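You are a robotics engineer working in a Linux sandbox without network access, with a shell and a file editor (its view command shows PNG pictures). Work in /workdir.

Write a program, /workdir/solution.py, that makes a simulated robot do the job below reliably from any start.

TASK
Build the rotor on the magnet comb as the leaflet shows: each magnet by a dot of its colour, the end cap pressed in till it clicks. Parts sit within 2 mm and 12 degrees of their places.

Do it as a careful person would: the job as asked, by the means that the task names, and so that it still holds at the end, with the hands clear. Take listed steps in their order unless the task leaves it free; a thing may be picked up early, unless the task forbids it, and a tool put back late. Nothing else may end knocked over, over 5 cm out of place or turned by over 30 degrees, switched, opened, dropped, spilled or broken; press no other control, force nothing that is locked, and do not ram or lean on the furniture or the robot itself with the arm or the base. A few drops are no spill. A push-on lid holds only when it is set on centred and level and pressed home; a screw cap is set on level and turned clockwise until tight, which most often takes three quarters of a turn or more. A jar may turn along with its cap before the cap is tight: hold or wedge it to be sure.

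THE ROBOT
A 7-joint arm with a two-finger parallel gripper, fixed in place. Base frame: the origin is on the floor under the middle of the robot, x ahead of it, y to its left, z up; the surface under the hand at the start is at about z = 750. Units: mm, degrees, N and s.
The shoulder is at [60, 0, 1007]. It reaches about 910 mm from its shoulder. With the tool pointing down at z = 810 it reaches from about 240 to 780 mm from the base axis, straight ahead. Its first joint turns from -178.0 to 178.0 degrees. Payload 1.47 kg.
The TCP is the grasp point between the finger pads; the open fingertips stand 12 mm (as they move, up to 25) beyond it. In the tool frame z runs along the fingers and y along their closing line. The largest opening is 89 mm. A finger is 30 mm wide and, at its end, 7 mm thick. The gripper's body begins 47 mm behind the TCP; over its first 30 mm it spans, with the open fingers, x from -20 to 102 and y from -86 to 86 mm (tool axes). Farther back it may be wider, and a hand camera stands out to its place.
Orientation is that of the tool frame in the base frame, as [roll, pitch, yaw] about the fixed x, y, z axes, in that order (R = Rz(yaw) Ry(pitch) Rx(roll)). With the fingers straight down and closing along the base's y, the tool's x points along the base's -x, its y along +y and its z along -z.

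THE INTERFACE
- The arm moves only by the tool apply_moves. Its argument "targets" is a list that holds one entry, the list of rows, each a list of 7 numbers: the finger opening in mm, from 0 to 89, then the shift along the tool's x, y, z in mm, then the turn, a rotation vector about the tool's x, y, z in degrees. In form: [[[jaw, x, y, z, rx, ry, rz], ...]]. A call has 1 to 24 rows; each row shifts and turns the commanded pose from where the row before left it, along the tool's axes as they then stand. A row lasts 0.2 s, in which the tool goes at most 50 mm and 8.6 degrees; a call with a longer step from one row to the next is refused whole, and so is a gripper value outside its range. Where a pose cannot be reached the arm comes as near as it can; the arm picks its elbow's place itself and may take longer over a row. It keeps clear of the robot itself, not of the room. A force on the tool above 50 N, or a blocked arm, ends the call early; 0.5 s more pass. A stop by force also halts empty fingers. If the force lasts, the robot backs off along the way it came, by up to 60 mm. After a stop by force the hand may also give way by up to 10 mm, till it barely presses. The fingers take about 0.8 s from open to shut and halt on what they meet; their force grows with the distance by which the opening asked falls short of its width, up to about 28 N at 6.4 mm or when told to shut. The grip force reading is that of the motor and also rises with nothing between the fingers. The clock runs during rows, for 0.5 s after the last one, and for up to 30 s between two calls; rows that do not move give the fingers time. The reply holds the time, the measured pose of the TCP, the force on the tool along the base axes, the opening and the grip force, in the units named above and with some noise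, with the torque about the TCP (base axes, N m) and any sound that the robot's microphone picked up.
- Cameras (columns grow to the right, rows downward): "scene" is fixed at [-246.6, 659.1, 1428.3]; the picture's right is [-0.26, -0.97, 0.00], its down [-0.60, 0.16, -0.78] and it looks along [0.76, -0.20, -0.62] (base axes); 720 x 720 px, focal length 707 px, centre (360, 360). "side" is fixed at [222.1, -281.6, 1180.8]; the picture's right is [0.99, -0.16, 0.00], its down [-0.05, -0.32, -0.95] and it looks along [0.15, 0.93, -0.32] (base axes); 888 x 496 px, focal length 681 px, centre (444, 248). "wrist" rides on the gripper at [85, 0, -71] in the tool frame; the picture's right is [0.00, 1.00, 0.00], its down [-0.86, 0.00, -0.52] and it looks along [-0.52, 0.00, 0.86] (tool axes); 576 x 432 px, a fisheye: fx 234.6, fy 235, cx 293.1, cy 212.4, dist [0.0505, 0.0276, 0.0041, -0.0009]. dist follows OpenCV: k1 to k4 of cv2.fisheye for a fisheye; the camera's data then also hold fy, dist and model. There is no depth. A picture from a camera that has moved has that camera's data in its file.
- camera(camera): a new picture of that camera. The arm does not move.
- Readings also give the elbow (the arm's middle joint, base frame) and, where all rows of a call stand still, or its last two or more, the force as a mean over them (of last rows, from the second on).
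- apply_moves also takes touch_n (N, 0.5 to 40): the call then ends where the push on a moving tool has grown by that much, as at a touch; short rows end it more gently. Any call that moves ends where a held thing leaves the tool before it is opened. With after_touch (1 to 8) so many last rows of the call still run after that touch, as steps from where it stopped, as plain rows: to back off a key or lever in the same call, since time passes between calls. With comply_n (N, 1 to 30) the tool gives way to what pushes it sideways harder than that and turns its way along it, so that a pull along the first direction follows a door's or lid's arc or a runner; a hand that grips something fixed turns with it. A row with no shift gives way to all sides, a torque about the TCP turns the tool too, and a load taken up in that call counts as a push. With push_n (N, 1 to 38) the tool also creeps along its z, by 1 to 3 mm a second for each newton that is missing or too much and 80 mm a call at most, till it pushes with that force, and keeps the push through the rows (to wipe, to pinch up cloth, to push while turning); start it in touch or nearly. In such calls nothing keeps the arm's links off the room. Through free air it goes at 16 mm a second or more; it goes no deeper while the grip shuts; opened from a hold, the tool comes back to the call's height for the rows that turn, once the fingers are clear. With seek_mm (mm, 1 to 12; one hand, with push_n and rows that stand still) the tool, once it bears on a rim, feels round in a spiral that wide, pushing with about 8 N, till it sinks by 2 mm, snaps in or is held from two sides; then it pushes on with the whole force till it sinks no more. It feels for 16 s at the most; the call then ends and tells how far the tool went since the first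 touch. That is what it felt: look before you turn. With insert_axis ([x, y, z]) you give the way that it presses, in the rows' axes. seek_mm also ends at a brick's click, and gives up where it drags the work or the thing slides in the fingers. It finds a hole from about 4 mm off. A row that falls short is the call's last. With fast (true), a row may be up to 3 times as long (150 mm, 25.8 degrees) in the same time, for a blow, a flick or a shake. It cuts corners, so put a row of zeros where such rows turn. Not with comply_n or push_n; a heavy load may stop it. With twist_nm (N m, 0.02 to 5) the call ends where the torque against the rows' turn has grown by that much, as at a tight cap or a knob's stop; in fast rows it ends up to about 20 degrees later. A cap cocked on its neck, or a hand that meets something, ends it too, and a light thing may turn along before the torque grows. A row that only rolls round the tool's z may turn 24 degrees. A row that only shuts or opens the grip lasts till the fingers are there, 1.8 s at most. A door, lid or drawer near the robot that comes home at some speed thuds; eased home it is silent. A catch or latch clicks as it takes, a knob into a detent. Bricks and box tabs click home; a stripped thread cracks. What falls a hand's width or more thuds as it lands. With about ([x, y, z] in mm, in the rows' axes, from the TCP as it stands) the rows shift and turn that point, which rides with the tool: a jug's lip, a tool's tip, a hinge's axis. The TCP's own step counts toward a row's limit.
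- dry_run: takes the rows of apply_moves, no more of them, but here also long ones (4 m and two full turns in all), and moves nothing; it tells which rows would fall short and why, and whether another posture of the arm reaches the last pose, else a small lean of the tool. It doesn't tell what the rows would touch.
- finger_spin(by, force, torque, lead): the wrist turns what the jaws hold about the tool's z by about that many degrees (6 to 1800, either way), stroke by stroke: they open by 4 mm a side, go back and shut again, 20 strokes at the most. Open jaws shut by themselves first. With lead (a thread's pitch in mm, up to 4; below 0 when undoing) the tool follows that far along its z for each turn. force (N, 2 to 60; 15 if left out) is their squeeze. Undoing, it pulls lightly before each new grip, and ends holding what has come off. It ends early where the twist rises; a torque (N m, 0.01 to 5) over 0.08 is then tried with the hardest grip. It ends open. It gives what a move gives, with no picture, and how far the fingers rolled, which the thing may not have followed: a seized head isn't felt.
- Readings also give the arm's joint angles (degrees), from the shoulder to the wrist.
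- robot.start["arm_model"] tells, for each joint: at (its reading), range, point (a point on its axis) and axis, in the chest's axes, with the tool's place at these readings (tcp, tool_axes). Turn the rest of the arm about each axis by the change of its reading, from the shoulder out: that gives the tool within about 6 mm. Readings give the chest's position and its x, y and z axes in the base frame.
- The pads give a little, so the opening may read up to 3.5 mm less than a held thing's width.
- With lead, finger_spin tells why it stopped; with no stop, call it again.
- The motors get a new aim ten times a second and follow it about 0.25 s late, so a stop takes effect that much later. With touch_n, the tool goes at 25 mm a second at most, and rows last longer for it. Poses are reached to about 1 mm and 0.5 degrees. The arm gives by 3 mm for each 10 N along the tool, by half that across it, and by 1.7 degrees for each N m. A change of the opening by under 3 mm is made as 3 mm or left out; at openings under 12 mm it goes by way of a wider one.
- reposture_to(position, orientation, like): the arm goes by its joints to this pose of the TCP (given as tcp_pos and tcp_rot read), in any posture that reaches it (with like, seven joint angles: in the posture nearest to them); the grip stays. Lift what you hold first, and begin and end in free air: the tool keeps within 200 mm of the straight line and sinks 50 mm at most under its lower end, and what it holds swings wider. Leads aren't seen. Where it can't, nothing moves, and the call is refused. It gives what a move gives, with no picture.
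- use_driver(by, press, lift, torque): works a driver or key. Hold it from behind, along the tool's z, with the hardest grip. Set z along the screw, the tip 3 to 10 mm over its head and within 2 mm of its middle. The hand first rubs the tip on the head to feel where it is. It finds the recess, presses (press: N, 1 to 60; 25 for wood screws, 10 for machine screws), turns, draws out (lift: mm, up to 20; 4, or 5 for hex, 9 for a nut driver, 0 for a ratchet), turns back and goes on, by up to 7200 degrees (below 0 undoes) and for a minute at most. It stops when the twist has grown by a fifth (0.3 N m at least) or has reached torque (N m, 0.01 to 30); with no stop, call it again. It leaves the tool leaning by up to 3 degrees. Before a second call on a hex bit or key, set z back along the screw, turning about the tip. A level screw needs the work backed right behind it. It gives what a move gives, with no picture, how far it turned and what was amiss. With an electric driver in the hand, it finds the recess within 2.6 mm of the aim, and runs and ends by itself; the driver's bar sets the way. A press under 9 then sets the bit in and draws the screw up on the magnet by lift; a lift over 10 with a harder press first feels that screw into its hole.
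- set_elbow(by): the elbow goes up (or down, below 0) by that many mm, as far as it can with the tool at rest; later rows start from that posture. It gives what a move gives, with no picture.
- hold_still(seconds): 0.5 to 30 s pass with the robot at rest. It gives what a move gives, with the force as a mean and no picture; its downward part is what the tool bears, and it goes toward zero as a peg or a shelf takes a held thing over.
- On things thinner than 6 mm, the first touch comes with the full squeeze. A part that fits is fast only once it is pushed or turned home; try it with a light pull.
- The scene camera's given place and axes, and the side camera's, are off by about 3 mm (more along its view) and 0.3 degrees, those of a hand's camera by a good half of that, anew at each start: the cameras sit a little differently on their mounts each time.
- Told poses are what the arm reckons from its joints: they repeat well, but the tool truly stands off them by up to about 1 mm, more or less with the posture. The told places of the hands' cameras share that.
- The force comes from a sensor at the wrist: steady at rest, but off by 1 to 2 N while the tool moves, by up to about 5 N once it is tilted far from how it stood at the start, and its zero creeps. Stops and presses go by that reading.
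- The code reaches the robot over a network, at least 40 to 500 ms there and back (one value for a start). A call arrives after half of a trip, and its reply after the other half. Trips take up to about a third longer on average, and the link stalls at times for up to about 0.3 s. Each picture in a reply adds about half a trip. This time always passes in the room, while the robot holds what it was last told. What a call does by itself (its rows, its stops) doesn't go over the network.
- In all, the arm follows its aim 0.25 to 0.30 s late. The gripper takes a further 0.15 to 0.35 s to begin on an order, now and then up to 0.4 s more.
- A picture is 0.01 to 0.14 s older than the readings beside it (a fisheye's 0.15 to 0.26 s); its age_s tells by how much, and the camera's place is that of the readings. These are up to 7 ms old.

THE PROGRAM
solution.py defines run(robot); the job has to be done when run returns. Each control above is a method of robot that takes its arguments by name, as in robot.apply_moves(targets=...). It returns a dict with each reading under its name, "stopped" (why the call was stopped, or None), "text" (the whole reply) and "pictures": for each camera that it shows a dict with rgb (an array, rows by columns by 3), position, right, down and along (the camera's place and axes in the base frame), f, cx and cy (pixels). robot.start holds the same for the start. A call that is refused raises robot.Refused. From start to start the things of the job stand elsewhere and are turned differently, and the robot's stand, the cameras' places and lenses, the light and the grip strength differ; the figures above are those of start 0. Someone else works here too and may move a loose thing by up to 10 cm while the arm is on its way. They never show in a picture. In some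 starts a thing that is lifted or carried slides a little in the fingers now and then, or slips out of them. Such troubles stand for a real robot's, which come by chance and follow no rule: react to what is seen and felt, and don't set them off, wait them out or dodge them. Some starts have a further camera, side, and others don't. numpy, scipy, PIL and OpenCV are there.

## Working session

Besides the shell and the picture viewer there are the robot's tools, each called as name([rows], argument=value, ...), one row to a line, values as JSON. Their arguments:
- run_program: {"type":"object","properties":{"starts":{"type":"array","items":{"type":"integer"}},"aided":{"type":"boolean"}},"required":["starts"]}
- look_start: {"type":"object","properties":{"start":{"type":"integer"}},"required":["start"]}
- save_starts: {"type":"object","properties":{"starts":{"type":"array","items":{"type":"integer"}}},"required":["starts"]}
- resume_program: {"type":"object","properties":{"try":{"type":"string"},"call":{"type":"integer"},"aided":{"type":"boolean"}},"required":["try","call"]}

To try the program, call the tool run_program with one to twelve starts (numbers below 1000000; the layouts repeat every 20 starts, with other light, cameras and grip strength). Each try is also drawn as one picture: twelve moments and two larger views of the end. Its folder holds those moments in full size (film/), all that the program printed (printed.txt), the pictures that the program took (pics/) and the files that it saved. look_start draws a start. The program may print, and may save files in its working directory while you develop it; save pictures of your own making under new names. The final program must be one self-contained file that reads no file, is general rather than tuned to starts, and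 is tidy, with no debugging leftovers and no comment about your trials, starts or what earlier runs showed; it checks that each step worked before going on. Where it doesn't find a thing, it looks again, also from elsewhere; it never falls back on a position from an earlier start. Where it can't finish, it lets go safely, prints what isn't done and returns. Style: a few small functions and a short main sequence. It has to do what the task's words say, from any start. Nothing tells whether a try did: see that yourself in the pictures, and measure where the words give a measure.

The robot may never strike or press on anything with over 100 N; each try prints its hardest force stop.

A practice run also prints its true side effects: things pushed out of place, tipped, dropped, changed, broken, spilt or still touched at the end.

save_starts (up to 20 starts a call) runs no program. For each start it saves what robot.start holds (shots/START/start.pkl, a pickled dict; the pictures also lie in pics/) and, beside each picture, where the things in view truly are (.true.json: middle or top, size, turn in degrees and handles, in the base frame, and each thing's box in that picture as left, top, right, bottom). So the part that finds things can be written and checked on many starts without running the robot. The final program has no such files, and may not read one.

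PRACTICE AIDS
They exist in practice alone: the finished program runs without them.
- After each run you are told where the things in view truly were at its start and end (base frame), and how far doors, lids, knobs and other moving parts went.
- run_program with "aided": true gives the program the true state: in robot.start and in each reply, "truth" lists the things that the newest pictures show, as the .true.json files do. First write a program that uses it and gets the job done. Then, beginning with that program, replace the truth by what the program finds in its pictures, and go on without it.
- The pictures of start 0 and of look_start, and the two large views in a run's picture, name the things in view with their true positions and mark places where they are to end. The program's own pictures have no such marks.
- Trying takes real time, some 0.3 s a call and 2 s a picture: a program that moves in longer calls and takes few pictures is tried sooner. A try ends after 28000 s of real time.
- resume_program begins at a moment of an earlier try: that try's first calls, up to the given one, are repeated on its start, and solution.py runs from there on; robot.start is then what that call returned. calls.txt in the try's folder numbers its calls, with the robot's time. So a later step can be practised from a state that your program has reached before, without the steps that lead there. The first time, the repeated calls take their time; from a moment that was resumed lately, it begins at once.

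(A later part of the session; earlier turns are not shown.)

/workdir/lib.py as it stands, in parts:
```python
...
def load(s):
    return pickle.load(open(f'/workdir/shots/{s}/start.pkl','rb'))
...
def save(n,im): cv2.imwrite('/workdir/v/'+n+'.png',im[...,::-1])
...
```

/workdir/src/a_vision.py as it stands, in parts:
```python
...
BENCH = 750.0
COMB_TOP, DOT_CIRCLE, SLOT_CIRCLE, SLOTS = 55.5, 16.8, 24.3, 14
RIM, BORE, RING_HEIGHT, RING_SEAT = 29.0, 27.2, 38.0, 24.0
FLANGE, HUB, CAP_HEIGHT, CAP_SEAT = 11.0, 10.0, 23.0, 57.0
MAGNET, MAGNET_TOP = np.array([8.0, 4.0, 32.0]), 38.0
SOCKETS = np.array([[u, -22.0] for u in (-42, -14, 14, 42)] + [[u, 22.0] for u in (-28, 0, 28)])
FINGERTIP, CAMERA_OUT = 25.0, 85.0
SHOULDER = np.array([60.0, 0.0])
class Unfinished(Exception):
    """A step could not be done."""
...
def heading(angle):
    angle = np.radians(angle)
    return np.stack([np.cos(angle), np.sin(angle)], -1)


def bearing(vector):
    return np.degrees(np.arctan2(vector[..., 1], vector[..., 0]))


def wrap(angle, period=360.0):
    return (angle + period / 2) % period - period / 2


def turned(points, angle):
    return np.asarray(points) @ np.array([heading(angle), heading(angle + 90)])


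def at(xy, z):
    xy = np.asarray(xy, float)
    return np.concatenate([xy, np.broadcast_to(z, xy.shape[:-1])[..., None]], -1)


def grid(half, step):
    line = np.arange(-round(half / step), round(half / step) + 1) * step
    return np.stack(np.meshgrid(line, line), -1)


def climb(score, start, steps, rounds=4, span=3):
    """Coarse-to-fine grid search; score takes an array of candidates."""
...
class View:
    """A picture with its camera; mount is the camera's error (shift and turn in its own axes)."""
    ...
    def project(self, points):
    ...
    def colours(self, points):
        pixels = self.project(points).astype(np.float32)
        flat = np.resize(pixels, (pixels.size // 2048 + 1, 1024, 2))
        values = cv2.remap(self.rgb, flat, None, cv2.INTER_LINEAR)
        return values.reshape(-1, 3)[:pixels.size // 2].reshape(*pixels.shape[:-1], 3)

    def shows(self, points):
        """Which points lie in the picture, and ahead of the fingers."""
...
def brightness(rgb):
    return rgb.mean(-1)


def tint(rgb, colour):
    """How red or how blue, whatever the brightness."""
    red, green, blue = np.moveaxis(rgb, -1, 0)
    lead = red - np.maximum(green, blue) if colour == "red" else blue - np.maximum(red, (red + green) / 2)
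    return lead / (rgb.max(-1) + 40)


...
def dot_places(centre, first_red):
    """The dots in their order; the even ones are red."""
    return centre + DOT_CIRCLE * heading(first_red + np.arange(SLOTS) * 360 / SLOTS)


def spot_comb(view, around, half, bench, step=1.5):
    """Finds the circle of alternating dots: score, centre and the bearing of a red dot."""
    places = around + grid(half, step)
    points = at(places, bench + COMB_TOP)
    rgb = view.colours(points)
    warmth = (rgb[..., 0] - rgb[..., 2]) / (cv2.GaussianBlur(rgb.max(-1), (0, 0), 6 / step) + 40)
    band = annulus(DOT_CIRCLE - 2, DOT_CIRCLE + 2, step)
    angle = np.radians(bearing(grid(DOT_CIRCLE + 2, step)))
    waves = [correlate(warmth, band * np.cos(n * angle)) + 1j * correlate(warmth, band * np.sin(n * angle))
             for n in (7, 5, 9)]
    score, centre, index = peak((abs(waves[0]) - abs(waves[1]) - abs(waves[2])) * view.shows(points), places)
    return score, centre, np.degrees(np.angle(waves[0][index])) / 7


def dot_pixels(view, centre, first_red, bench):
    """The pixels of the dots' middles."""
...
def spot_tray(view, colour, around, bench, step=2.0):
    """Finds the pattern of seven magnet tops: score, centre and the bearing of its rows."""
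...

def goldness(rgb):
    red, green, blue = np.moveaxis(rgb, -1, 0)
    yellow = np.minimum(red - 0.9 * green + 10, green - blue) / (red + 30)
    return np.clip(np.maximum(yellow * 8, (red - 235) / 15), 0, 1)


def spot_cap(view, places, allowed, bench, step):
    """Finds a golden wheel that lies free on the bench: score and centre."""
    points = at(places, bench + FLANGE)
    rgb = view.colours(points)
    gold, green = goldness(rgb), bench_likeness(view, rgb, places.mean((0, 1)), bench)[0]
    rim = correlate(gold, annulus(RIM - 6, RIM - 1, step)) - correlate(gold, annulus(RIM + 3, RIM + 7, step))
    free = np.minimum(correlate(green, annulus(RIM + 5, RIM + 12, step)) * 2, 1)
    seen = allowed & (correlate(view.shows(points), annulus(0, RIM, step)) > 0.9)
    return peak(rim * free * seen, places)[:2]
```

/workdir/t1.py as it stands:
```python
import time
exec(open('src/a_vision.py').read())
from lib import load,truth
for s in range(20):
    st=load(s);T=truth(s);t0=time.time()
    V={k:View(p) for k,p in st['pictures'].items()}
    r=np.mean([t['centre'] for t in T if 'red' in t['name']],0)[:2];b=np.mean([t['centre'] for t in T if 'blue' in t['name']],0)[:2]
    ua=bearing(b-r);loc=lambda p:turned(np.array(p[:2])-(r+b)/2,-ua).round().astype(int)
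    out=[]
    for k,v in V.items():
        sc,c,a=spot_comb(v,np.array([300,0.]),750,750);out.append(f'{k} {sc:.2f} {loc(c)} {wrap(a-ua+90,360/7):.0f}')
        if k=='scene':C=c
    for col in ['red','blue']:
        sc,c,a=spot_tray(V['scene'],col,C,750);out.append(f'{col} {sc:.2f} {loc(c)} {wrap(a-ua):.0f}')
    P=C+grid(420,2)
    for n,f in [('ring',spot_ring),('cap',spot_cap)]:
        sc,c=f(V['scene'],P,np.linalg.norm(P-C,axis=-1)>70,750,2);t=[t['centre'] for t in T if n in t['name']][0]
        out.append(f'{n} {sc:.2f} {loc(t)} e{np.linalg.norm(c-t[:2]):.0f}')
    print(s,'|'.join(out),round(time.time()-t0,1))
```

View /workdir/v/a.png

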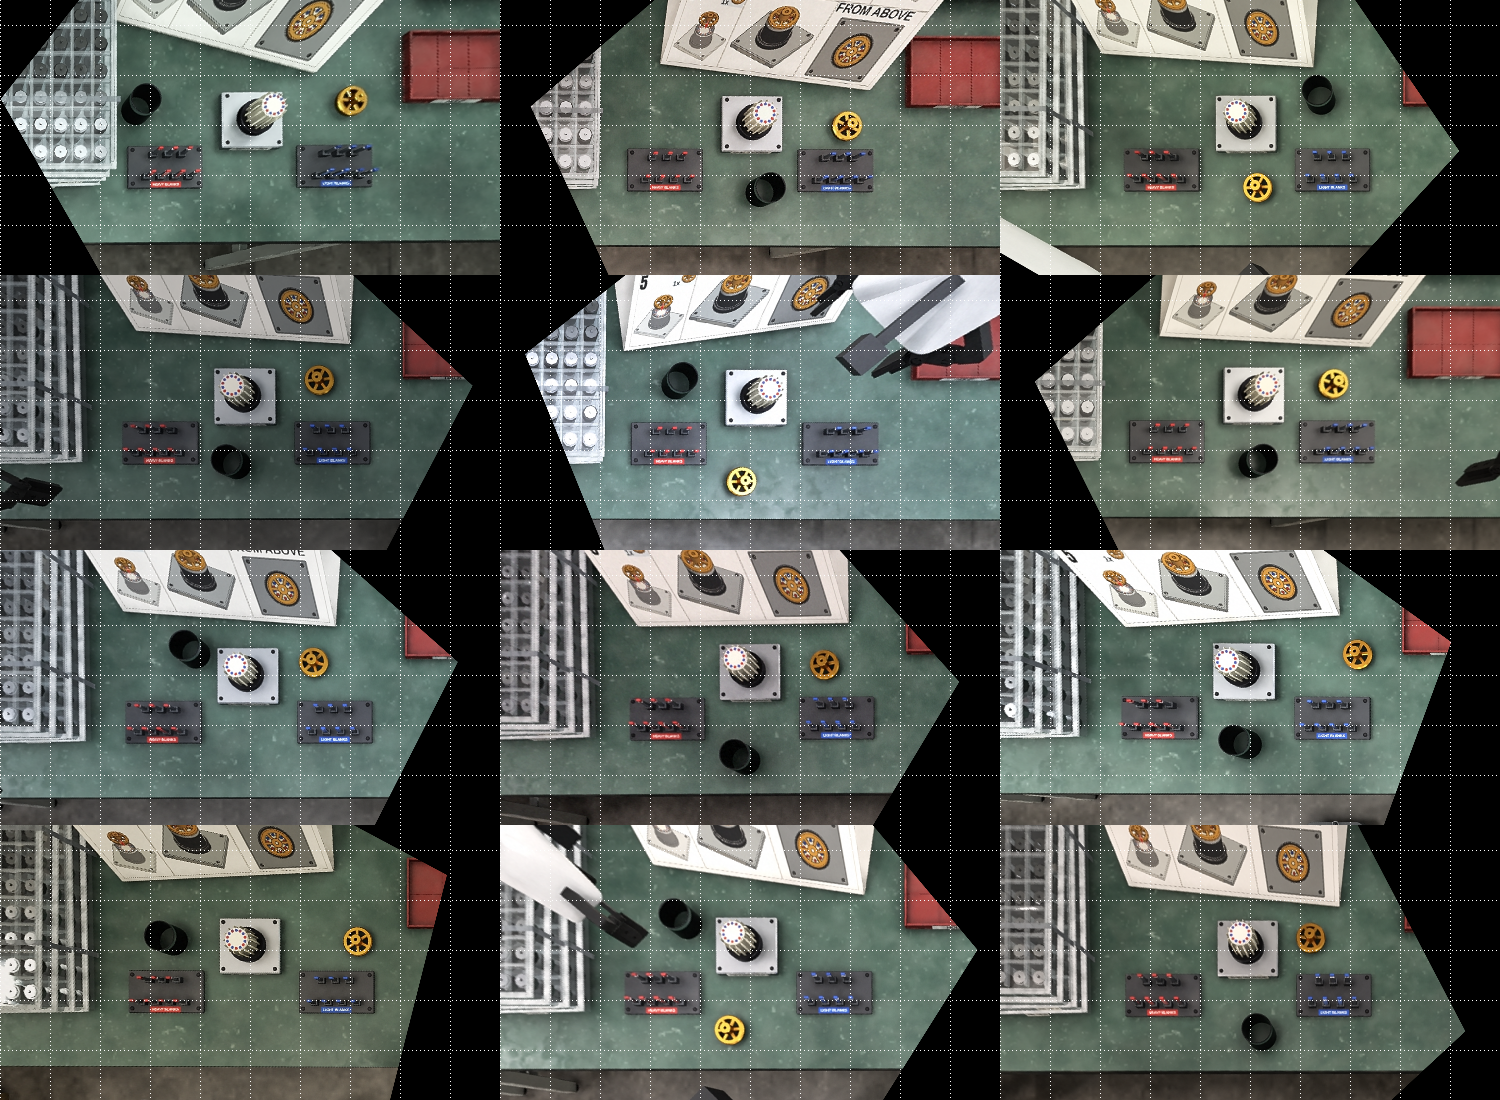

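```bash
cd /workdir; cat >> src/a_vision.py <<'E'


def outline(view, centres, bottom, top, margin):
    """Points round the silhouette of upright cylinders, margin outside it."""
    outward = heading(np.arange(0, 360, 5))
    rims = centres[:, None] + (RIM + margin) * outward
    facing = ((view.position[:2] - centres[0] - RIM * outward) * outward).sum(-1) > 0
    return at(rims, np.where(facing, bottom, top))


def fit_round(view, centre, bottom, top, inside):
    """Fits an upright cylinder's outline; inside tells its colours from others. Gives centre and contrast."""
    def contrast(centres, reach):
        return np.mean([np.sign(margin) * -inside(view.colours(outline(view, centres, bottom, top, margin))).mean(1)
                        for margin in (-reach, -reach / 2, reach / 2, reach)], 0) * 2

    centre, _ = climb(lambda centres: contrast(centres, 4.0), centre, [2.0, 2.0], rounds=1, span=8)
    return climb(lambda centres: contrast(centres, 1.2), centre, [0.8, 0.8])


def fit_ring(view, centre, bench):
    def inside(rgb):
        return np.clip((0.8 - brightness(rgb) / light) / 0.5, 0, 1)

    light = np.median(brightness(view.colours(at(centre + (RIM + 12) * heading(np.arange(0, 360, 5)), bench))))
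    return fit_round(view, centre, bench, bench + RING_HEIGHT, inside)


def fit_cap(view, centre, bench):
    return fit_round(view, centre, bench + FLANGE - 4, bench + FLANGE, goldness)


def spoke_bearing(view, centre, bench):
    angles = np.arange(0, 360, 3)
    places = centre + np.array([15.0, 17.0, 19.0])[:, None, None] * heading(angles)
    gold = goldness(view.colours(at(places, bench + FLANGE - 1))).mean(0)
    return np.degrees(np.angle(gold @ np.exp(6j * np.radians(angles)))) / 6


def magnet_tops(view, colour, places, angle, height):
    """How well a magnet's top face stands out at each of the places."""
    patch = grid(7, 0.5).reshape(-1, 2)
    beyond = (abs(patch) - MAGNET[:2] / 2).max(-1)
    face, frame = np.clip(0.5 - beyond, 0, 1), np.clip(0.5 + beyond, 0, 1) * (beyond < 2.5)
    used = face + frame > 0
    rgb = view.colours(at(places[..., None, :] + turned(patch[used], angle), height))
    return tint(rgb, colour) @ (face / face.sum() - frame / frame.sum())[used]


def fit_tray(view, colour, centre, angle, bench):
    """Gives the magnets' places, the bearing of their rows and how well each one shows."""
    def tops(pose):
        return magnet_tops(view, colour, pose[:2] + turned(SOCKETS, pose[2]), pose[2], bench + MAGNET_TOP)

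    def score(poses):
        return np.array([tops(pose).mean() for pose in poses])

    pose, _ = climb(score, [*centre, angle], [1.5, 1.5, 1.5], rounds=5, span=2)
    return pose[:2] + turned(SOCKETS, pose[2]), pose[2], tops(pose)
E
cat > src/b_arm.py <<'E'


# ---------------------------------------------------------------- the arm

def attitude(yaw, lean=0.0):
    """Fingers down, the hand camera looking toward the bearing yaw; lean raises the camera."""
    return Rotation.from_euler("ZY", [yaw, 180 + lean], degrees=True)


class Arm:
    """Moves the tool to poses in the base frame. The yaw is counted on past a full turn."""

    def __init__(self, robot):
        self.robot, self.mount = robot, np.zeros(6)
        self.reading = robot.start
        self.position, self.rotation = self.measured()
        self.yaw, self.lean = bearing(-self.rotation.as_matrix()[:, 0]), 0.0
        self.yaw += 360 * round((self.roll(self.position, self.yaw) - self.reading["joint angles"][6]) / 360)
        self.jaw = min(self.reading["opening"], 89.0)

    def measured(self):
        return np.array(self.reading["tcp_pos"]), Rotation.from_euler("xyz", self.reading["tcp_rot"], degrees=True)

    @staticmethod
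    def roll(position, yaw):
        """About where the last joint stands at this pose."""
        return bearing(position[:2] - SHOULDER) - yaw - 180

    def nearest_yaw(self, position, yaw, period=360):
        """Of the yaws that do the same, the nearest that the last joint allows."""
        yaws = wrap(yaw, period) + period * np.arange(-720 // period, 720 // period)
        return min(yaws, key=lambda y: abs(y - self.yaw) + 100 * max(abs(self.roll(position, y)) - 150, 0))

    def rows(self, position, yaw, lean, step):
        count = int(max(np.linalg.norm(position - self.position) / step,
                        np.hypot(yaw - self.yaw, lean - self.lean) / 7.5)) + 1
        shift, rotation, rows = (position - self.position) / count, self.rotation, []
        for part in np.arange(1, count + 1) / count:
            following = attitude(self.yaw + part * (yaw - self.yaw), self.lean + part * (lean - self.lean))
            turn = (rotation.inv() * following).as_rotvec(degrees=True)
            rows.append([self.jaw, *rotation.inv().apply(shift), *turn])
            rotation = following
        return rows

    def send(self, rows, **options):
        for first in range(0, len(rows), 24):
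            targets = [[[float(value) for value in row] for row in rows[first:first + 24]]]
            self.reading = self.robot.apply_moves(targets=targets, **options)
            if self.reading["stopped"]:
                return False
        return True

    def move(self, position, yaw=None, lean=None, jaw=None, step=45.0, **options):
        """One straight move; tells whether it ran to its end."""
        yaw, lean = self.yaw if yaw is None else yaw, self.lean if lean is None else lean
        self.jaw = self.jaw if jaw is None else jaw
        done = self.send(self.rows(position, yaw, lean, step) + [[self.jaw, 0, 0, 0, 0, 0, 0]], **options)
        reached, rotation = self.measured()
        # Half of a small miss is taken to last, the rest to be scatter.
        trust = 0.5 if done and np.linalg.norm(reached - position) < 2 else 1.0
        self.position = position + trust * (reached - position)
        miss = (attitude(yaw, lean).inv() * rotation).as_rotvec()
        self.rotation = attitude(yaw, lean) * Rotation.from_rotvec(trust * miss)
        if np.linalg.norm(miss) > 0.01:
            facing = bearing(rotation.as_matrix()[:, 1]) - 90
            yaw += wrap(facing - yaw)
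            lean = wrap((attitude(yaw).inv() * rotation).as_rotvec(degrees=True)[1])
        self.yaw, self.lean = yaw, lean
        return done

    def go(self, position, yaw=None, lean=None, jaw=None, step=45.0):
        """A move through free air that has to arrive."""
        yaw, lean = self.yaw if yaw is None else yaw, self.lean if lean is None else lean
        for _ in range(3):
            if self.move(position, yaw, lean, jaw, step) and np.linalg.norm(self.position - position) < 2:
                return
        raise Unfinished(f"the hand does not get to {np.round(position)}")

    def rise(self, height, step=45.0):
        if self.position[2] < height - 2:
            self.go(at(self.position[:2], height), step=step)

    def feel(self, position, force, step=2.0):
        """Moves gently till it touches something; tells whether it got there untouched."""
        return self.move(position, step=step, touch_n=force)

    def set_jaw(self, opening):
        self.jaw = opening
        self.send([[opening, 0, 0, 0, 0, 0, 0]] * 2)
        return self.reading["opening"]

    def holds(self, width):
        return abs(self.reading["opening"] - width) < min(width / 2, 3.0)

    def look(self, camera="wrist"):
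        picture = self.robot.camera(camera=camera)["pictures"][camera]
        return View(picture, self.mount) if camera == "wrist" else View(picture)

    def look_down_on(self, place, height, yaw, jaw=None):
        """A picture with the hand camera plumb over the place."""
        position = at(place + CAMERA_OUT * heading(yaw), height)
        self.go(position, self.nearest_yaw(position, yaw), 0.0, jaw)
        return self.look()
E
cat > src/c_task.py <<'E'


# ---------------------------------------------------------------- the work place

class Station:
    """What is known of the work place. Its own axes: along the trays' rows, and away from the robot."""

    def __init__(self, centre, first_red):
        self.bench, self.centre, self.first_red = BENCH, centre, first_red
        self.angle = bearing(centre - SHOULDER) - 90
        self.trays, self.loose = {}, {}

    def local(self, places):
        return turned(places - self.centre, -self.angle)

    def place(self, local):
        return self.centre + turned(local, self.angle)

    @property
    def travel(self):
        return self.bench + 118

    def slot_bearings(self, colour):
        return self.first_red + np.arange(colour == "blue", SLOTS, 2) * 360 / SLOTS

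    def clearance(self, points, but=None):
        """The least distance of the points from the fixtures, the parts and the bench's back and ends."""
        local, height = self.local(points[..., :2]), points[..., 2] - self.bench
        boxes = [((0, 0), (60, 60), 13), ((0, 0), (31, 31), 62), ((-625, 0), (300, 600), 115), ((605, 0), (300, 600), 30)]
        for centre, _ in self.trays.values():
            boxes += [(self.local(centre), (76, 46), 8), (self.local(centre), (48, 26), MAGNET_TOP)]
        boxes += [(self.local(centre), (27, 27), RING_HEIGHT) for name, centre in self.loose.items() if name != but]
        gaps = [np.maximum((abs(local - middle) - half).max(-1), height - top) for middle, half, top in boxes]
        leaflet = (90 + 0.67 * height - local[..., 1]) * 0.83
        return np.min([*gaps, leaflet])


def find_comb(arm):
    """Gives the comb's rough place, from the fixed cameras or else from the hand's, and a look from above."""
    views = [View(picture) for picture in arm.robot.start["pictures"].values()]
    for facing in (0, 45, -45, 90, -90):
        guesses = sorted((spot_comb(view, np.array([300.0, 0.0]), 750, BENCH) for view in views), key=lambda g: -g[0])
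        for score, centre, _ in guesses:
            if score > 0.07 and 280 < np.linalg.norm(centre - SHOULDER) < 760:
                view = arm.look_down_on(centre, BENCH + 260, bearing(centre - SHOULDER) - 180)
                score, centre, first_red = spot_comb(view, centre, 120, BENCH, 1.0)
                if score > 0.09:
                    return Station(centre, first_red)
        views = [arm.look_down_on(SHOULDER + 520 * heading(facing), BENCH + 280, facing - 180), arm.look("scene")]
    raise Unfinished("the comb is not found")


def find_trays(arm, station):
    for shift in (0, -120, 120):
        view = arm.look_down_on(station.place([shift, 0]), station.bench + 260, station.angle - 90)
        for colour in ("red", "blue"):
            score, centre, angle = spot_tray(view, colour, station.centre, station.bench)
            if score > 0.5:
                station.trays.setdefault(colour, (centre, angle))
        if len(station.trays) == 2:
            station.angle = station.trays["red"][1] + wrap(station.trays["blue"][1] - station.trays["red"][1]) / 2
            return
    raise Unfinished("the magnet trays are not found")


def feel_comb_top(arm, station):
    """Touches the comb's top with shut fingers, which gives the bench's height."""
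    top = station.bench + COMB_TOP + FINGERTIP
    arm.go(at(station.centre, top + 20), jaw=0.0)
    arm.set_jaw(0.0)
    if arm.feel(at(station.centre, top - 15), 3):
        raise Unfinished("the comb's top is not felt")
    arm.move(arm.position - [0, 0, 1.5])
    station.bench = arm.reading["tcp_pos"][2] - FINGERTIP - COMB_TOP
    arm.rise(top + 20)


def calibrate(arm, station):
    """Looks at the dots from all round, and fits the comb's place and the hand camera's mounting to them."""
    pictures, pixels = [], []
    for turn, ahead, height in ((0, 0, 100), (0, 70, 100), (90, 0, 100), (90, 70, 130), (180, 0, 100),
                                (180, 70, 100), (-90, 70, 130), (-90, 0, 100)):
        outward = bearing(station.centre - SHOULDER)
        yaw = outward - 225 + turn
        ahead *= -0.4 if abs(wrap(yaw - outward)) < 90 else 1
        arm.go(at(station.centre + ahead * heading(yaw), station.bench + height), yaw, jaw=89.0)
        view = arm.look()
        score, centre, first_red = spot_comb(view, station.centre, 30, station.bench, 0.5, True)
        if score > 0.09:
            first_red = station.first_red + wrap(first_red - station.first_red, 720 / SLOTS)
            pictures.append(view.picture)
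            pixels.append(dot_pixels(view, centre, first_red, station.bench))
    if len(pictures) < 5:
        raise Unfinished("the comb's dots are not seen well enough")

    def misses(x):
        dots = at(dot_places(x[:2], x[2]), station.bench + COMB_TOP)
        seen = [View(picture, x[3:]).project(dots) - found for picture, found in zip(pictures, pixels)]
        return np.concatenate([np.ravel(seen), x[3:6] * 0.2, x[6:] * 2])

    fit = least_squares(misses, [*station.centre, station.first_red, *np.zeros(6)], loss="soft_l1", f_scale=0.5)
    station.centre, station.first_red, arm.mount = fit.x[:2], fit.x[2], fit.x[3:]
    note("cal", fit.x.round(2), np.std(fit.fun).round(2), len(pictures), station.bench)


# ---------------------------------------------------------------- ring and cap

def find_part(arm, station, name):
    """Looks for the ring or the cap till a look from above confirms it; gives its centre and that look."""
    spot, fit = {"ring": (spot_ring, fit_ring), "cap": (spot_cap, fit_cap)}[name]
    places = station.centre + grid(440, 2.0)
    local = station.local(places)
    allowed = (abs(local[..., 0]) < 370) & (local[..., 1] > -260) & (local[..., 1] < 160)
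    allowed &= np.linalg.norm(local, axis=-1) > 50
    for viewpoint in ((0, 15), (-170, 40), (170, 40), (0, -80)):
        arm.rise(station.travel)
        view = arm.look_down_on(station.place(viewpoint), station.bench + 260, station.angle - 90, jaw=89.0)
        score, centre = spot(view, places, allowed, station.bench, 2.0)
        note("spot", name, score, centre)
        if score < 0.25:
            continue
        yaw = bearing(centre - SHOULDER) - 180
        view = arm.look_down_on(centre, station.travel + 25, yaw)
        centre, contrast = fit(view, centre, station.bench)
        note("fit", name, contrast, centre)
        if contrast > 0.35:
            station.loose[name] = centre
            return centre, view
    raise Unfinished(f"the {name} is not found")


def hand_points(jaw):
    """Corners of the fingers, the gripper's body and the camera, in the tool frame."""
    half = [(15, jaw / 2 + 8, 22), (-15, jaw / 2 + 8, 22), (15, jaw / 2 + 25, -12), (-15, jaw / 2 + 25, -12),
            (20, 86, -40), (-20, 86, -40), (102, 18, -47), (60, 10, -47)]
    return np.array(half + [(x, -y, z) for x, y, z in half])


def within_reach(position, yaw, lean):
    flange = position + attitude(yaw, lean).apply([0, 0, -247])
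    return np.hypot(np.linalg.norm(flange[:2] - SHOULDER) - 76, flange[2] - 1007) < 640


def choose_grasp(arm, station, name, position, jaw, yaws):
    """The yaw and lean at which the hand keeps clearest of everything else."""
    def merit(grasp):
        yaw, lean = grasp
        room = station.clearance(position + attitude(yaw, lean).apply(hand_points(jaw)), but=name)
        return min(room, 25) - abs(lean) - abs(arm.roll(position, yaw)) / 60 - 1000 * (not within_reach(position, yaw, lean))

    yaws = [yaw for yaw in yaws if abs(arm.roll(position, yaw)) < 160]
    return max(((yaw, lean) for yaw in yaws for lean in (0, 5, 10, 15, 20)), key=merit)


def take_part(arm, station, name):
    """Picks up the ring by its wall or the cap by its hub; gives the part's foot from the TCP and its bearing."""
    fit, width, jaw, height = {"ring": (fit_ring, 2 * RIM, 76.0, 40.0), "cap": (fit_cap, 2 * HUB, 36.0, 38.0)}[name]
    for _ in range(6):
        centre, view = find_part(arm, station, name)
        spokes = spoke_bearing(view, centre, station.bench)
        yaw, lean = choose_grasp(arm, station, name, at(centre, station.bench + height), jaw, np.arange(-450, 120, 10))
        # The pads take the part at the same place however the tool leans.
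        grip = at(centre, station.bench + height - 16) - attitude(yaw, lean).apply([0, 0, 16]) + [0, 0, lean / 5]
        note("grasp", yaw, lean, grip, spokes)
        arm.go(at(grip[:2], station.travel), yaw, lean, jaw)
        arm.go(grip + [0, 0, 45])
        if not arm.feel(grip, 6, step=5):
            continue
        again, contrast = fit(arm.look(), centre, station.bench)
        note("again", again - centre, contrast)
        if contrast < 0.2 or np.linalg.norm(again - centre) > 3:
            continue
        arm.set_jaw(0.0)
        if arm.holds(width):
            foot = arm.rotation.inv().apply(at(centre, station.bench) - arm.position)
            arm.look()
            arm.rise(station.travel, step=25)
            arm.look()
            return foot, spokes - arm.yaw
        arm.set_jaw(jaw)
    raise Unfinished(f"the {name} cannot be taken")


def mount_ring(arm, station):
    foot, _ = take_part(arm, station, "ring")
    del station.loose["ring"]
    yaw = arm.nearest_yaw(station.centre, station.angle - 90)
    over = at(station.centre, station.bench) - attitude(yaw, arm.lean).apply(foot)
    arm.go(at(over[:2], station.travel), yaw)
    arm.go(over + [0, 0, COMB_TOP + 6])
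    arm.look()
    arm.feel(over + [0, 0, RING_SEAT - 1], 8)
    note("ring sunk to", arm.position[2] - over[2])
    arm.set_jaw(72.0)
    arm.rise(station.travel)
    arm.look_down_on(station.centre, station.travel, arm.yaw, jaw=89.0)


def press_home(arm):
    """Presses down ever harder, easing off sideways, till the click is heard."""
    for force in (8, 16, 24, 31, 37, 42, 45):
        felt = np.array(arm.reading.get("mean force", arm.reading["wrist_force"]))
        shift = [0.15 * felt[0], 0.15 * felt[1], -0.28 * (force - felt[2])]
        arm.send([[arm.jaw, *arm.rotation.inv().apply(shift) / 2, 0, 0, 0]] * 2 + [[arm.jaw, 0, 0, 0, 0, 0, 0]] * 3)
        note("press", arm.reading["tcp_pos"], arm.reading.get("mean force"), arm.reading["stopped"], "heard" in arm.reading["text"])
        if "snap" in arm.reading["text"]:
            return True
    return False


def mount_cap(arm, station):
    foot, spokes = take_part(arm, station, "cap")
    yaws = wrap(station.angle - spokes, 60) + np.arange(-480, 180, 60)
    yaw = min(yaws, key=lambda y: abs(arm.roll(station.centre, y)))
    over = at(station.centre, station.bench) - attitude(yaw, arm.lean).apply(foot)
    arm.go(at(over[:2], station.travel), yaw)
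    arm.go(over + [0, 0, CAP_SEAT + 10])
    arm.look()
    arm.feel(over + [0, 0, CAP_SEAT - 2], 4, step=1)
    note("cap sunk to", arm.position[2] - over[2])
    press_home(arm)
    note("cap pressed to", arm.reading["tcp_pos"][2] - over[2])
    arm.move(arm.position + [0, 0, 12])
    arm.move(over + [0, 0, CAP_SEAT + 1]) if False else None
    arm.set_jaw(40.0)
    arm.rise(station.travel)
    arm.look_down_on(station.centre, station.travel, arm.yaw, jaw=89.0)


# ---------------------------------------------------------------- magnets

GRIP_DEPTH = 12.0
MAGNET_FOOT = FINGERTIP - GRIP_DEPTH + MAGNET[2]


def mount_magnets(arm, station, colour):
    centre, angle = station.trays[colour]
    view = arm.look_down_on(centre, station.travel, angle - 180, jaw=18.0)
    sockets, angle, shown = fit_tray(view, colour, centre, angle, station.bench)
    note("tray", sockets.mean(0), angle, shown.round(2))
    for socket, slot in zip(sockets, station.slot_bearings(colour)):
        grip = at(socket, station.bench + MAGNET_TOP - GRIP_DEPTH + FINGERTIP)
        arm.go(at(socket, station.travel), arm.nearest_yaw(socket, angle - 180), jaw=18.0)
        arm.go(grip + [0, 0, 16])
        arm.feel(grip, 5, step=4)
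        arm.set_jaw(0.0)
        off = arm.rotation.inv().apply(grip - arm.measured()[0]) * [1, 0, 1]
        arm.rise(station.travel, step=20)
        arm.look()
        if not arm.holds(MAGNET[1]):
            note("LOST at lift")
            continue
        yaw = arm.nearest_yaw(station.centre, slot + 90, 180)

        def aim(radius, height):
            return at(station.centre + radius * heading(slot), station.bench + height + MAGNET_FOOT) - attitude(yaw).apply(off)

        arm.go(aim(SLOT_CIRCLE - 1, station.travel - station.bench - MAGNET_FOOT), yaw)
        arm.look()
        if not arm.holds(MAGNET[1]):
            note("LOST at carry")
            arm.look("scene")
            continue
        free = arm.feel(aim(SLOT_CIRCLE - 1, COMB_TOP + 3), 4, step=3)
        arm.move(aim(SLOT_CIRCLE, COMB_TOP + 3))
        done = arm.feel(aim(SLOT_CIRCLE, 43.5), 4, step=1.5)
        note("slot", round(slot), free, done, (arm.position[2] - aim(0, 0)[2]).round(1), off.round(2), arm.reading["wrist_force"])
        arm.set_jaw(14.0)
        arm.rise(station.travel)
        arm.look()


def run(robot):
    arm = Arm(robot)
    station = find_comb(arm)
    find_trays(arm, station)
    feel_comb_top(arm, station)
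    calibrate(arm, station)
    mount_ring(arm, station)
    mount_magnets(arm, station, "red")
    mount_magnets(arm, station, "blue")
    arm.look_down_on(station.centre, station.travel, station.angle - 90, jaw=89.0)
    mount_cap(arm, station)
E
python3 - <<'E'
s=open('/workdir/src/a_vision.py').read()
s=s.replace("def spot_comb(view, around, half, bench, step=1.5):","def spot_comb(view, around, half, bench, step=1.5, anywhere=False):")
s=s.replace("* view.shows(points), places)\n    return score, centre, np.deg","* (anywhere | view.shows(points)), places)\n    return score, centre, np.deg")
open('/workdir/src/a_vision.py','w').write(s)
s=open('/workdir/src/c_task.py').read()
s=s.replace("""    arm.move(arm.position + [0, 0, 12])
    arm.move(over + [0, 0, CAP_SEAT + 1]) if False else None
""","""    force = arm.reading["wrist_force"][2]
    arm.send([[arm.jaw, *arm.rotation.inv().apply([0, 0, 0.3 * force]), 0, 0, 0]] + [[arm.jaw, 0, 0, 0, 0, 0, 0]] * 2)
    note("eased", arm.reading["tcp_pos"], arm.reading.get("mean force"))
    arm.position = arm.measured()[0]
""")
open('/workdir/src/c_task.py','w').write(s)
E
cat > src/z_dev.py <<'E'


# ---- practice only
import pickle, traceback, time
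_LOG = []
_STATE = {}
def note(*a):
    print(f"[{len(_LOG)}]", *[np.round(x, 2) if isinstance(x, (float, np.floating, np.ndarray)) else x for x in a])
class _Rec:
    def __init__(s, robot):
        s.r = robot; s.start = robot.start; s.Refused = robot.Refused
    def __getattr__(s, n):
        def f(**k):
            r = getattr(s.r, n)(**k)
            q = dict(r); q["pictures"] = {c: {**p, "rgb": cv2.imencode(".png", p["rgb"])[1]} for c, p in r.get("pictures", {}).items()}
            q["by"] = [x.name for x in traceback.extract_stack()[:-1] if x.filename == __file__][1:] if "__file__" in globals() else []
            if "arm" in _STATE: q["mount"] = _STATE["arm"].mount
            if "station" in _STATE: q["station"] = dict(_STATE["station"].__dict__)
            _LOG.append((n, k, q))
            for l in r["text"].split("\n"):
                if l.startswith("heard") : note("HEARD", l)
            if r["stopped"] and "as much as was asked" not in r["stopped"]: note("STOP", r["stopped"])
            return r
        return f
def _keep(cls, name):
    init = cls.__init__
    def f(s, *a, **k):
        init(s, *a, **k); _STATE[name] = s
    cls.__init__ = f
_keep(Arm, "arm"); _keep(Station, "station")
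_run = run
def run(robot):
    t = time.time()
    try:
        _run(_Rec(robot))
    except Exception:
        print(traceback.format_exc())
    pickle.dump(_LOG, open("log.pkl", "wb"))
    print("real", round(time.time() - t))
E
cat > mk.sh <<'E'
cd /workdir; cat src/[a-y]_*.py src/z_dev.py > solution.py; python3 -m py_compile solution.py
E
sh mk.sh
```

```text
(no output)
```

run_program(starts=[2], aided=true)

```text
start 2: the program ran to its end; ended at 427 s after 265 calls; force stops 0; side effects: none; picture: runs/006_start2/film.png
truly, at the start (base frame, mm): steel rotor ring middle [380.0, 336.0, 769.0], turned -87.0 degrees; red magnet blank middle [230.0, 516.0, 772.0], turned -45.0 degrees; red magnet blank middle [250.0, 496.0, 772.0], turned -45.0 degrees; red magnet blank middle [270.0, 477.0, 772.0], turned -45.0 degrees; red magnet blank middle [290.0, 457.0, 772.0], turned -45.0 degrees; red magnet blank middle [271.0, 538.0, 772.0], turned -45.0 degrees; red magnet blank middle [291.0, 518.0, 772.0], turned -45.0 degrees; red magnet blank middle [311.0, 498.0, 772.0], turned -45.0 degrees; blue magnet blank middle [471.0, 276.0, 772.0], turned -45.0 degrees; blue magnet blank middle [491.0, 256.0, 772.0], turned -45.0 degrees; blue magnet blank middle [510.0, 236.0, 772.0], turned -45.0 degrees; blue magnet blank middle [530.0, 217.0, 772.0], turned -45.0 degrees; blue magnet blank middle [512.0, 297.0, 772.0], turned -45.0 degrees; blue magnet blank middle [532.0, 277.0, 772.0], turned -45.0 degrees; blue magnet blank middle [551.0, 258.0, 772.0], turned -45.0 degrees; spoked end cap middle [591.0, 310.0, 761.0], turned -70.0 degrees
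truly, at the end (base frame, mm): steel rotor ring middle [459.0, 445.0, 793.0], turned -133.0 degrees; red magnet blank middle [482.0, 454.0, 790.0], turned -71.0 degrees; red magnet blank middle [467.0, 469.0, 790.0], turned -19.0 degrees; red magnet blank middle [446.0, 466.0, 790.0], turned 31.0 degrees; red magnet blank middle [435.0, 449.0, 790.0], turned -98.0 degrees; red magnet blank middle [442.0, 429.0, 790.0], turned -46.0 degrees; red magnet blank middle [462.0, 422.0, 790.0], turned 6.0 degrees; red magnet blank middle [480.0, 433.0, 790.0], turned 56.0 degrees; blue magnet blank middle [477.0, 462.0, 790.0], turned -45.0 degrees; blue magnet blank middle [457.0, 470.0, 790.0], turned 6.0 degrees; blue magnet blank middle [439.0, 459.0, 790.0], turned 57.0 degrees; blue magnet blank middle [436.0, 438.0, 790.0], turned -75.0 degrees; blue magnet blank middle [452.0, 422.0, 790.0], turned -19.0 degrees; blue magnet blank middle [473.0, 425.0, 790.0], turned 35.0 degrees; blue magnet blank middle [483.0, 443.0, 790.0], turned -97.0 degrees; spoked end cap middle [591.0, 310.0, 761.0], turned -70.0 degrees
[26] cal [ 4.5834e+02  4.4443e+02  1.9360e+01  8.3000e-01  8.1000e-01 -1.4400e+00
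 -2.2000e-01 -1.0000e-01 -2.1000e-01] 0.24 8 748.9
[29] spot ring 0.88 [378.34 334.43]
[31] fit ring 0.62 [379.35 334.43]
[31] grasp -90 0 [379.35 334.43 788.9 ] -12.82
[35] again [0.3  1.47] 0.62
[43] ring sunk to 23.6
[49] tray [273.17 498.48] 314.87 [0.29 0.22 0.2  0.31 0.32 0.33 0.31]
[60] slot 19 True True 43.4 [ 0.45 -0.    0.4 ] [0.0, -0.4, -0.1]
[74] slot 71 True True 43.8 [-0.41 -0.    0.3 ] [0.2, -0.2, -0.1]
[88] slot 122 True True 43.6 [0.58 0.   0.1 ] [0.2, -0.1, -0.4]
[102] slot 174 True True 43.6 [-0.12 -0.    0.5 ] [2.3, -1.1, 0.2]
[116] slot 225 True True 43.4 [ 0.41 -0.   -0.7 ] [-0.1, -0.1, -0.1]
[130] slot 277 True True 43.5 [0.2 0.  0.3] [0.2, 0.0, -0.1]
[144] slot 328 True True 43.6 [-0.59 -0.    0.1 ] [0.2, 0.0, -0.1]
[149] tray [512.64 258.97] 315.04 [0.3  0.18 0.19 0.3  0.28 0.31 0.3 ]
[160] slot 45 True True 43.4 [-0.15 -0.   -0.3 ] [0.2, -0.1, -0.1]
[174] slot 97 True True 43.6 [ 0.2 -0.  -0.8] [0.3, -0.2, -0.1]
[188] slot 148 True True 43.3 [ 0.41 -0.    0.6 ] [0.5, -0.1, -0.3]
[202] slot 199 True True 43.3 [-0.09  0.    0.1 ] [0.6, -0.1, -0.1]
[216] slot 251 True True 43.3 [-0.18 -0.    0.1 ] [0.3, -0.2, 0.0]
[230] slot 302 True True 43.2 [0.1 0.  0.3] [0.4, -0.3, 0.0]
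[244] slot 354 True True 43.5 [ 0.1 -0.  -0.1] [0.2, 0.0, 0.0]
[251] spot cap 0.36 [586.34 310.43]
[253] fit cap 0.14 [589.94 310.43]
[255] spot cap 0.3 [590.34 308.43]
[257] fit cap 0.15 [590.13 309.98]
[259] spot cap 0.29 [588.34 308.43]
[261] fit cap 0.14 [590.39 309.74]
[263] spot cap 0.31 [586.34 310.43]
[265] fit cap 0.15 [589.94 309.95]
Traceback (most recent call last):
  File "solution.py", line 701, in run
    _run(_Rec(robot))
    ~~~~^^^^^^^^^^^^^
  File "solution.py", line 666, in run
    mount_cap(arm, station)
    ~~~~~~~~~^^^^^^^^^^^^^^
  File "solution.py", line 593, in mount_cap
    foot, spokes = take_part(arm, station, "cap")
                   ~~~~~~~~~^^^^^^^^^^^^^^^^^^^^^
  File "solution.py", line 540, in take_part
    centre, view = find_part(arm, station, name)
                   ~~~~~~~~~^^^^^^^^^^^^^^^^^^^^
  File "solution.py", line 510, in find_part
    raise Unfinished(f"the {name} is not found")
<run_path>.Unfinished: the cap is not found

real 355
```

```bash
cd /workdir; cat > dv.py <<'E'
import pickle,glob,sys
_src=''.join(open(f).read() for f in sorted(glob.glob('/workdir/src/[a-y]_*.py')))
exec(_src)
from lib import save,tile
np.set_printoptions(suppress=True,linewidth=170)
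def note(*a): pass
def log(n): return pickle.load(open(glob.glob(f'/workdir/runs/{n:03d}_*/log.pkl')[0],'rb'))
def view(L,i,cal=True):
    q=L[i][2];c,p=list(q['pictures'].items())[0];p={**p,'rgb':cv2.imdecode(p['rgb'],1)}
    return View(p,q['mount']) if c=='wrist' and cal else View(p)
def pics(L,by=None): return [i for i,(n,k,q) in enumerate(L) if q['pictures'] and (by is None or by in q['by'])]
def crop(v,box=(160,320,213,373),size=400,label='',gamma=.7):
    im=v.rgb[box[0]:box[1],box[2]:box[3]];im=cv2.resize((255*(im/255.)**gamma).astype(np.uint8),(size,size*(box[1]-box[0])//(box[3]-box[2])),interpolation=cv2.INTER_CUBIC)
    cv2.putText(im,str(label),(3,16),0,.55,(255,255,0),2);return im
def true(q,name): return [t for t in q.get('truth',[]) if name in t['name']]
def reading(L,i):
    while 'tcp_pos' not in L[i][2]: i-=1
    return L[i][2]
E
python3 -c "
from dv import *
L=log(6)
print(L[252][2]['by'],L[252][0])
v=view(L,252);a=v.rgb.astype(np.uint8);g=cv2.cvtColor((goldness(v.rgb)*255).astype(np.uint8),cv2.COLOR_GRAY2RGB)
print(v.rgb[85,240],v.rgb[150,293],v.rgb[85,255:275])
v2=view(L,248)
save('a',np.hstack([a,g,crop(v2,(10,160,218,368),432)]))
"
```

```text
['run', 'mount_cap', 'take_part', 'find_part', 'look_down_on', 'look'] camera
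[118. 130. 115.] [24. 23. 22.] [[ 98. 108.  95.]
 [ 95. 104.  91.]
 [ 94. 102.  89.]
 [ 91.  98.  87.]
 [ 91.  95.  83.]
 [ 91.  88.  71.]
 [ 89.  75.  43.]
 [115.  90.  32.]
 [185. 151.  65.]
 [232. 195.  86.]
 [243. 203.  84.]
 [244. 202.  79.]
 [243. 200.  78.]
 [243. 203.  85.]
 [224. 190.  85.]
 [160. 132.  53.]
 [ 78.  61.  14.]
 [ 29.  20.   0.]
 [ 24.  22.  14.]
 [ 26.  26.  23.]]
```

View /workdir/v/a.png

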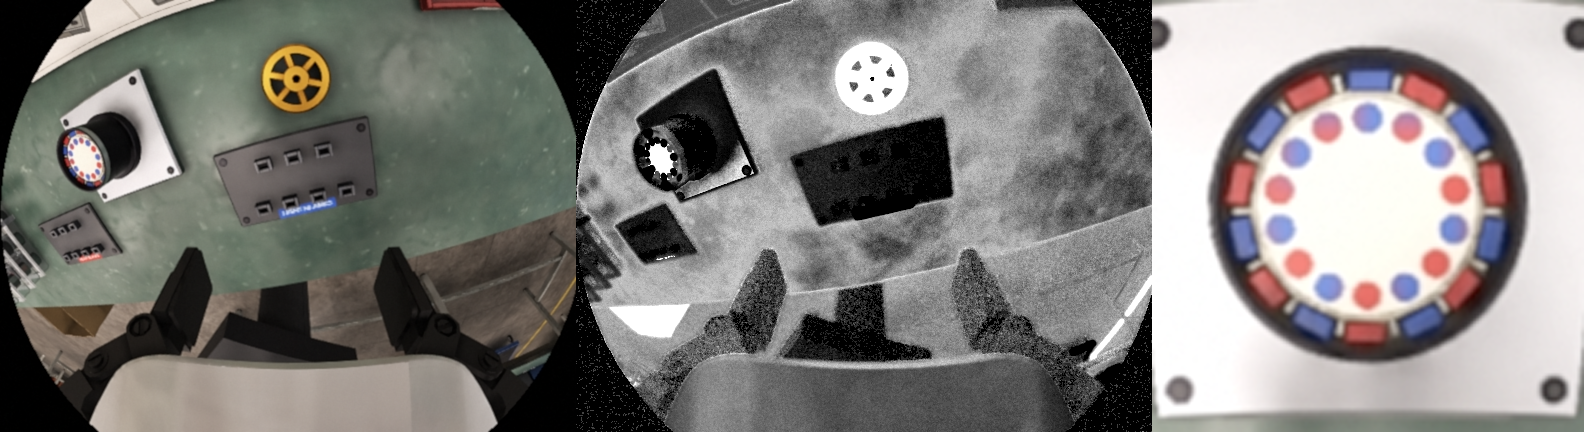

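```bash
cd /workdir; python3 - <<'E'
s=open('src/a_vision.py').read()
a=s.index("def goldness");b=s.index("def spot_cap")
s=s[:a]+'''def goldness(rgb):
    """1 for gold, also where its glare is white."""
    red, green, blue = np.moveaxis(rgb, -1, 0)
    yellow = (np.minimum(red, green) - blue) / (red + 30)
    return np.clip(np.maximum((yellow - 0.1) / 0.2, (red - 235) / 15), 0, 1)


'''+s[b:]
open('src/a_vision.py','w').write(s)
E
python3 t1.py | sed 's/.*|ring/ring/' | paste - - ; sh mk.sh
```

```text
ring 0.86 [-226  119] e6|cap 0.86 [201 131] e11 1.5	ring 0.81 [-169  107] e5|cap 0.88 [250 150] e3 1.5
ring 0.80 [ 21 -41] e6|cap 0.97 [189  90] e7 1.4	ring 0.81 [147 143] e7|cap 1.00 [ 23 -33] e6 1.2
ring 0.82 [129 141] e2|cap 0.98 [ 31 -62] e3 1.4	ring 0.88 [-22 -39] e10|cap 1.00 [146 125] e4 1.3
ring 0.83 [ 33 -55] e428|cap 0.95 [227 130] e8 1.3	ring 0.87 [-155  121] e8|cap 0.97 [-28 -73] e4 1.3
ring 0.79 [ 42 -65] e7|cap 0.99 [243 113] e8 1.3	ring 0.81 [  3 -40] e4|cap 0.94 [159 117] e3 1.3
ring 0.85 [-199  128] e11|cap 0.98 [ -2 -22] e13 1.2	ring 0.84 [-107  140] e7|cap 1.00 [130 121] e9 1.3
ring 0.82 [-14 -80] e6|cap 1.00 [148 107] e5 1.3	ring 0.84 [  0 -49] e4|cap 1.00 [222 127] e4 1.3
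ring 0.88 [-158  105] e8|cap 1.00 [213 103] e7 1.3	ring 0.78 [-121  139] e2|cap 0.99 [-35 -71] e1 1.3
ring 0.84 [ 41 -36] e5|cap 0.88 [170 117] e12 1.4	ring 0.94 [-180  100] e12|cap 0.83 [-27   8] e4 1.2
ring 0.83 [-238  -92] e7|cap 0.86 [148 124] e9 1.3	ring 0.84 [ 25 -77] e4|cap 1.00 [124 115] e6 1.3
```

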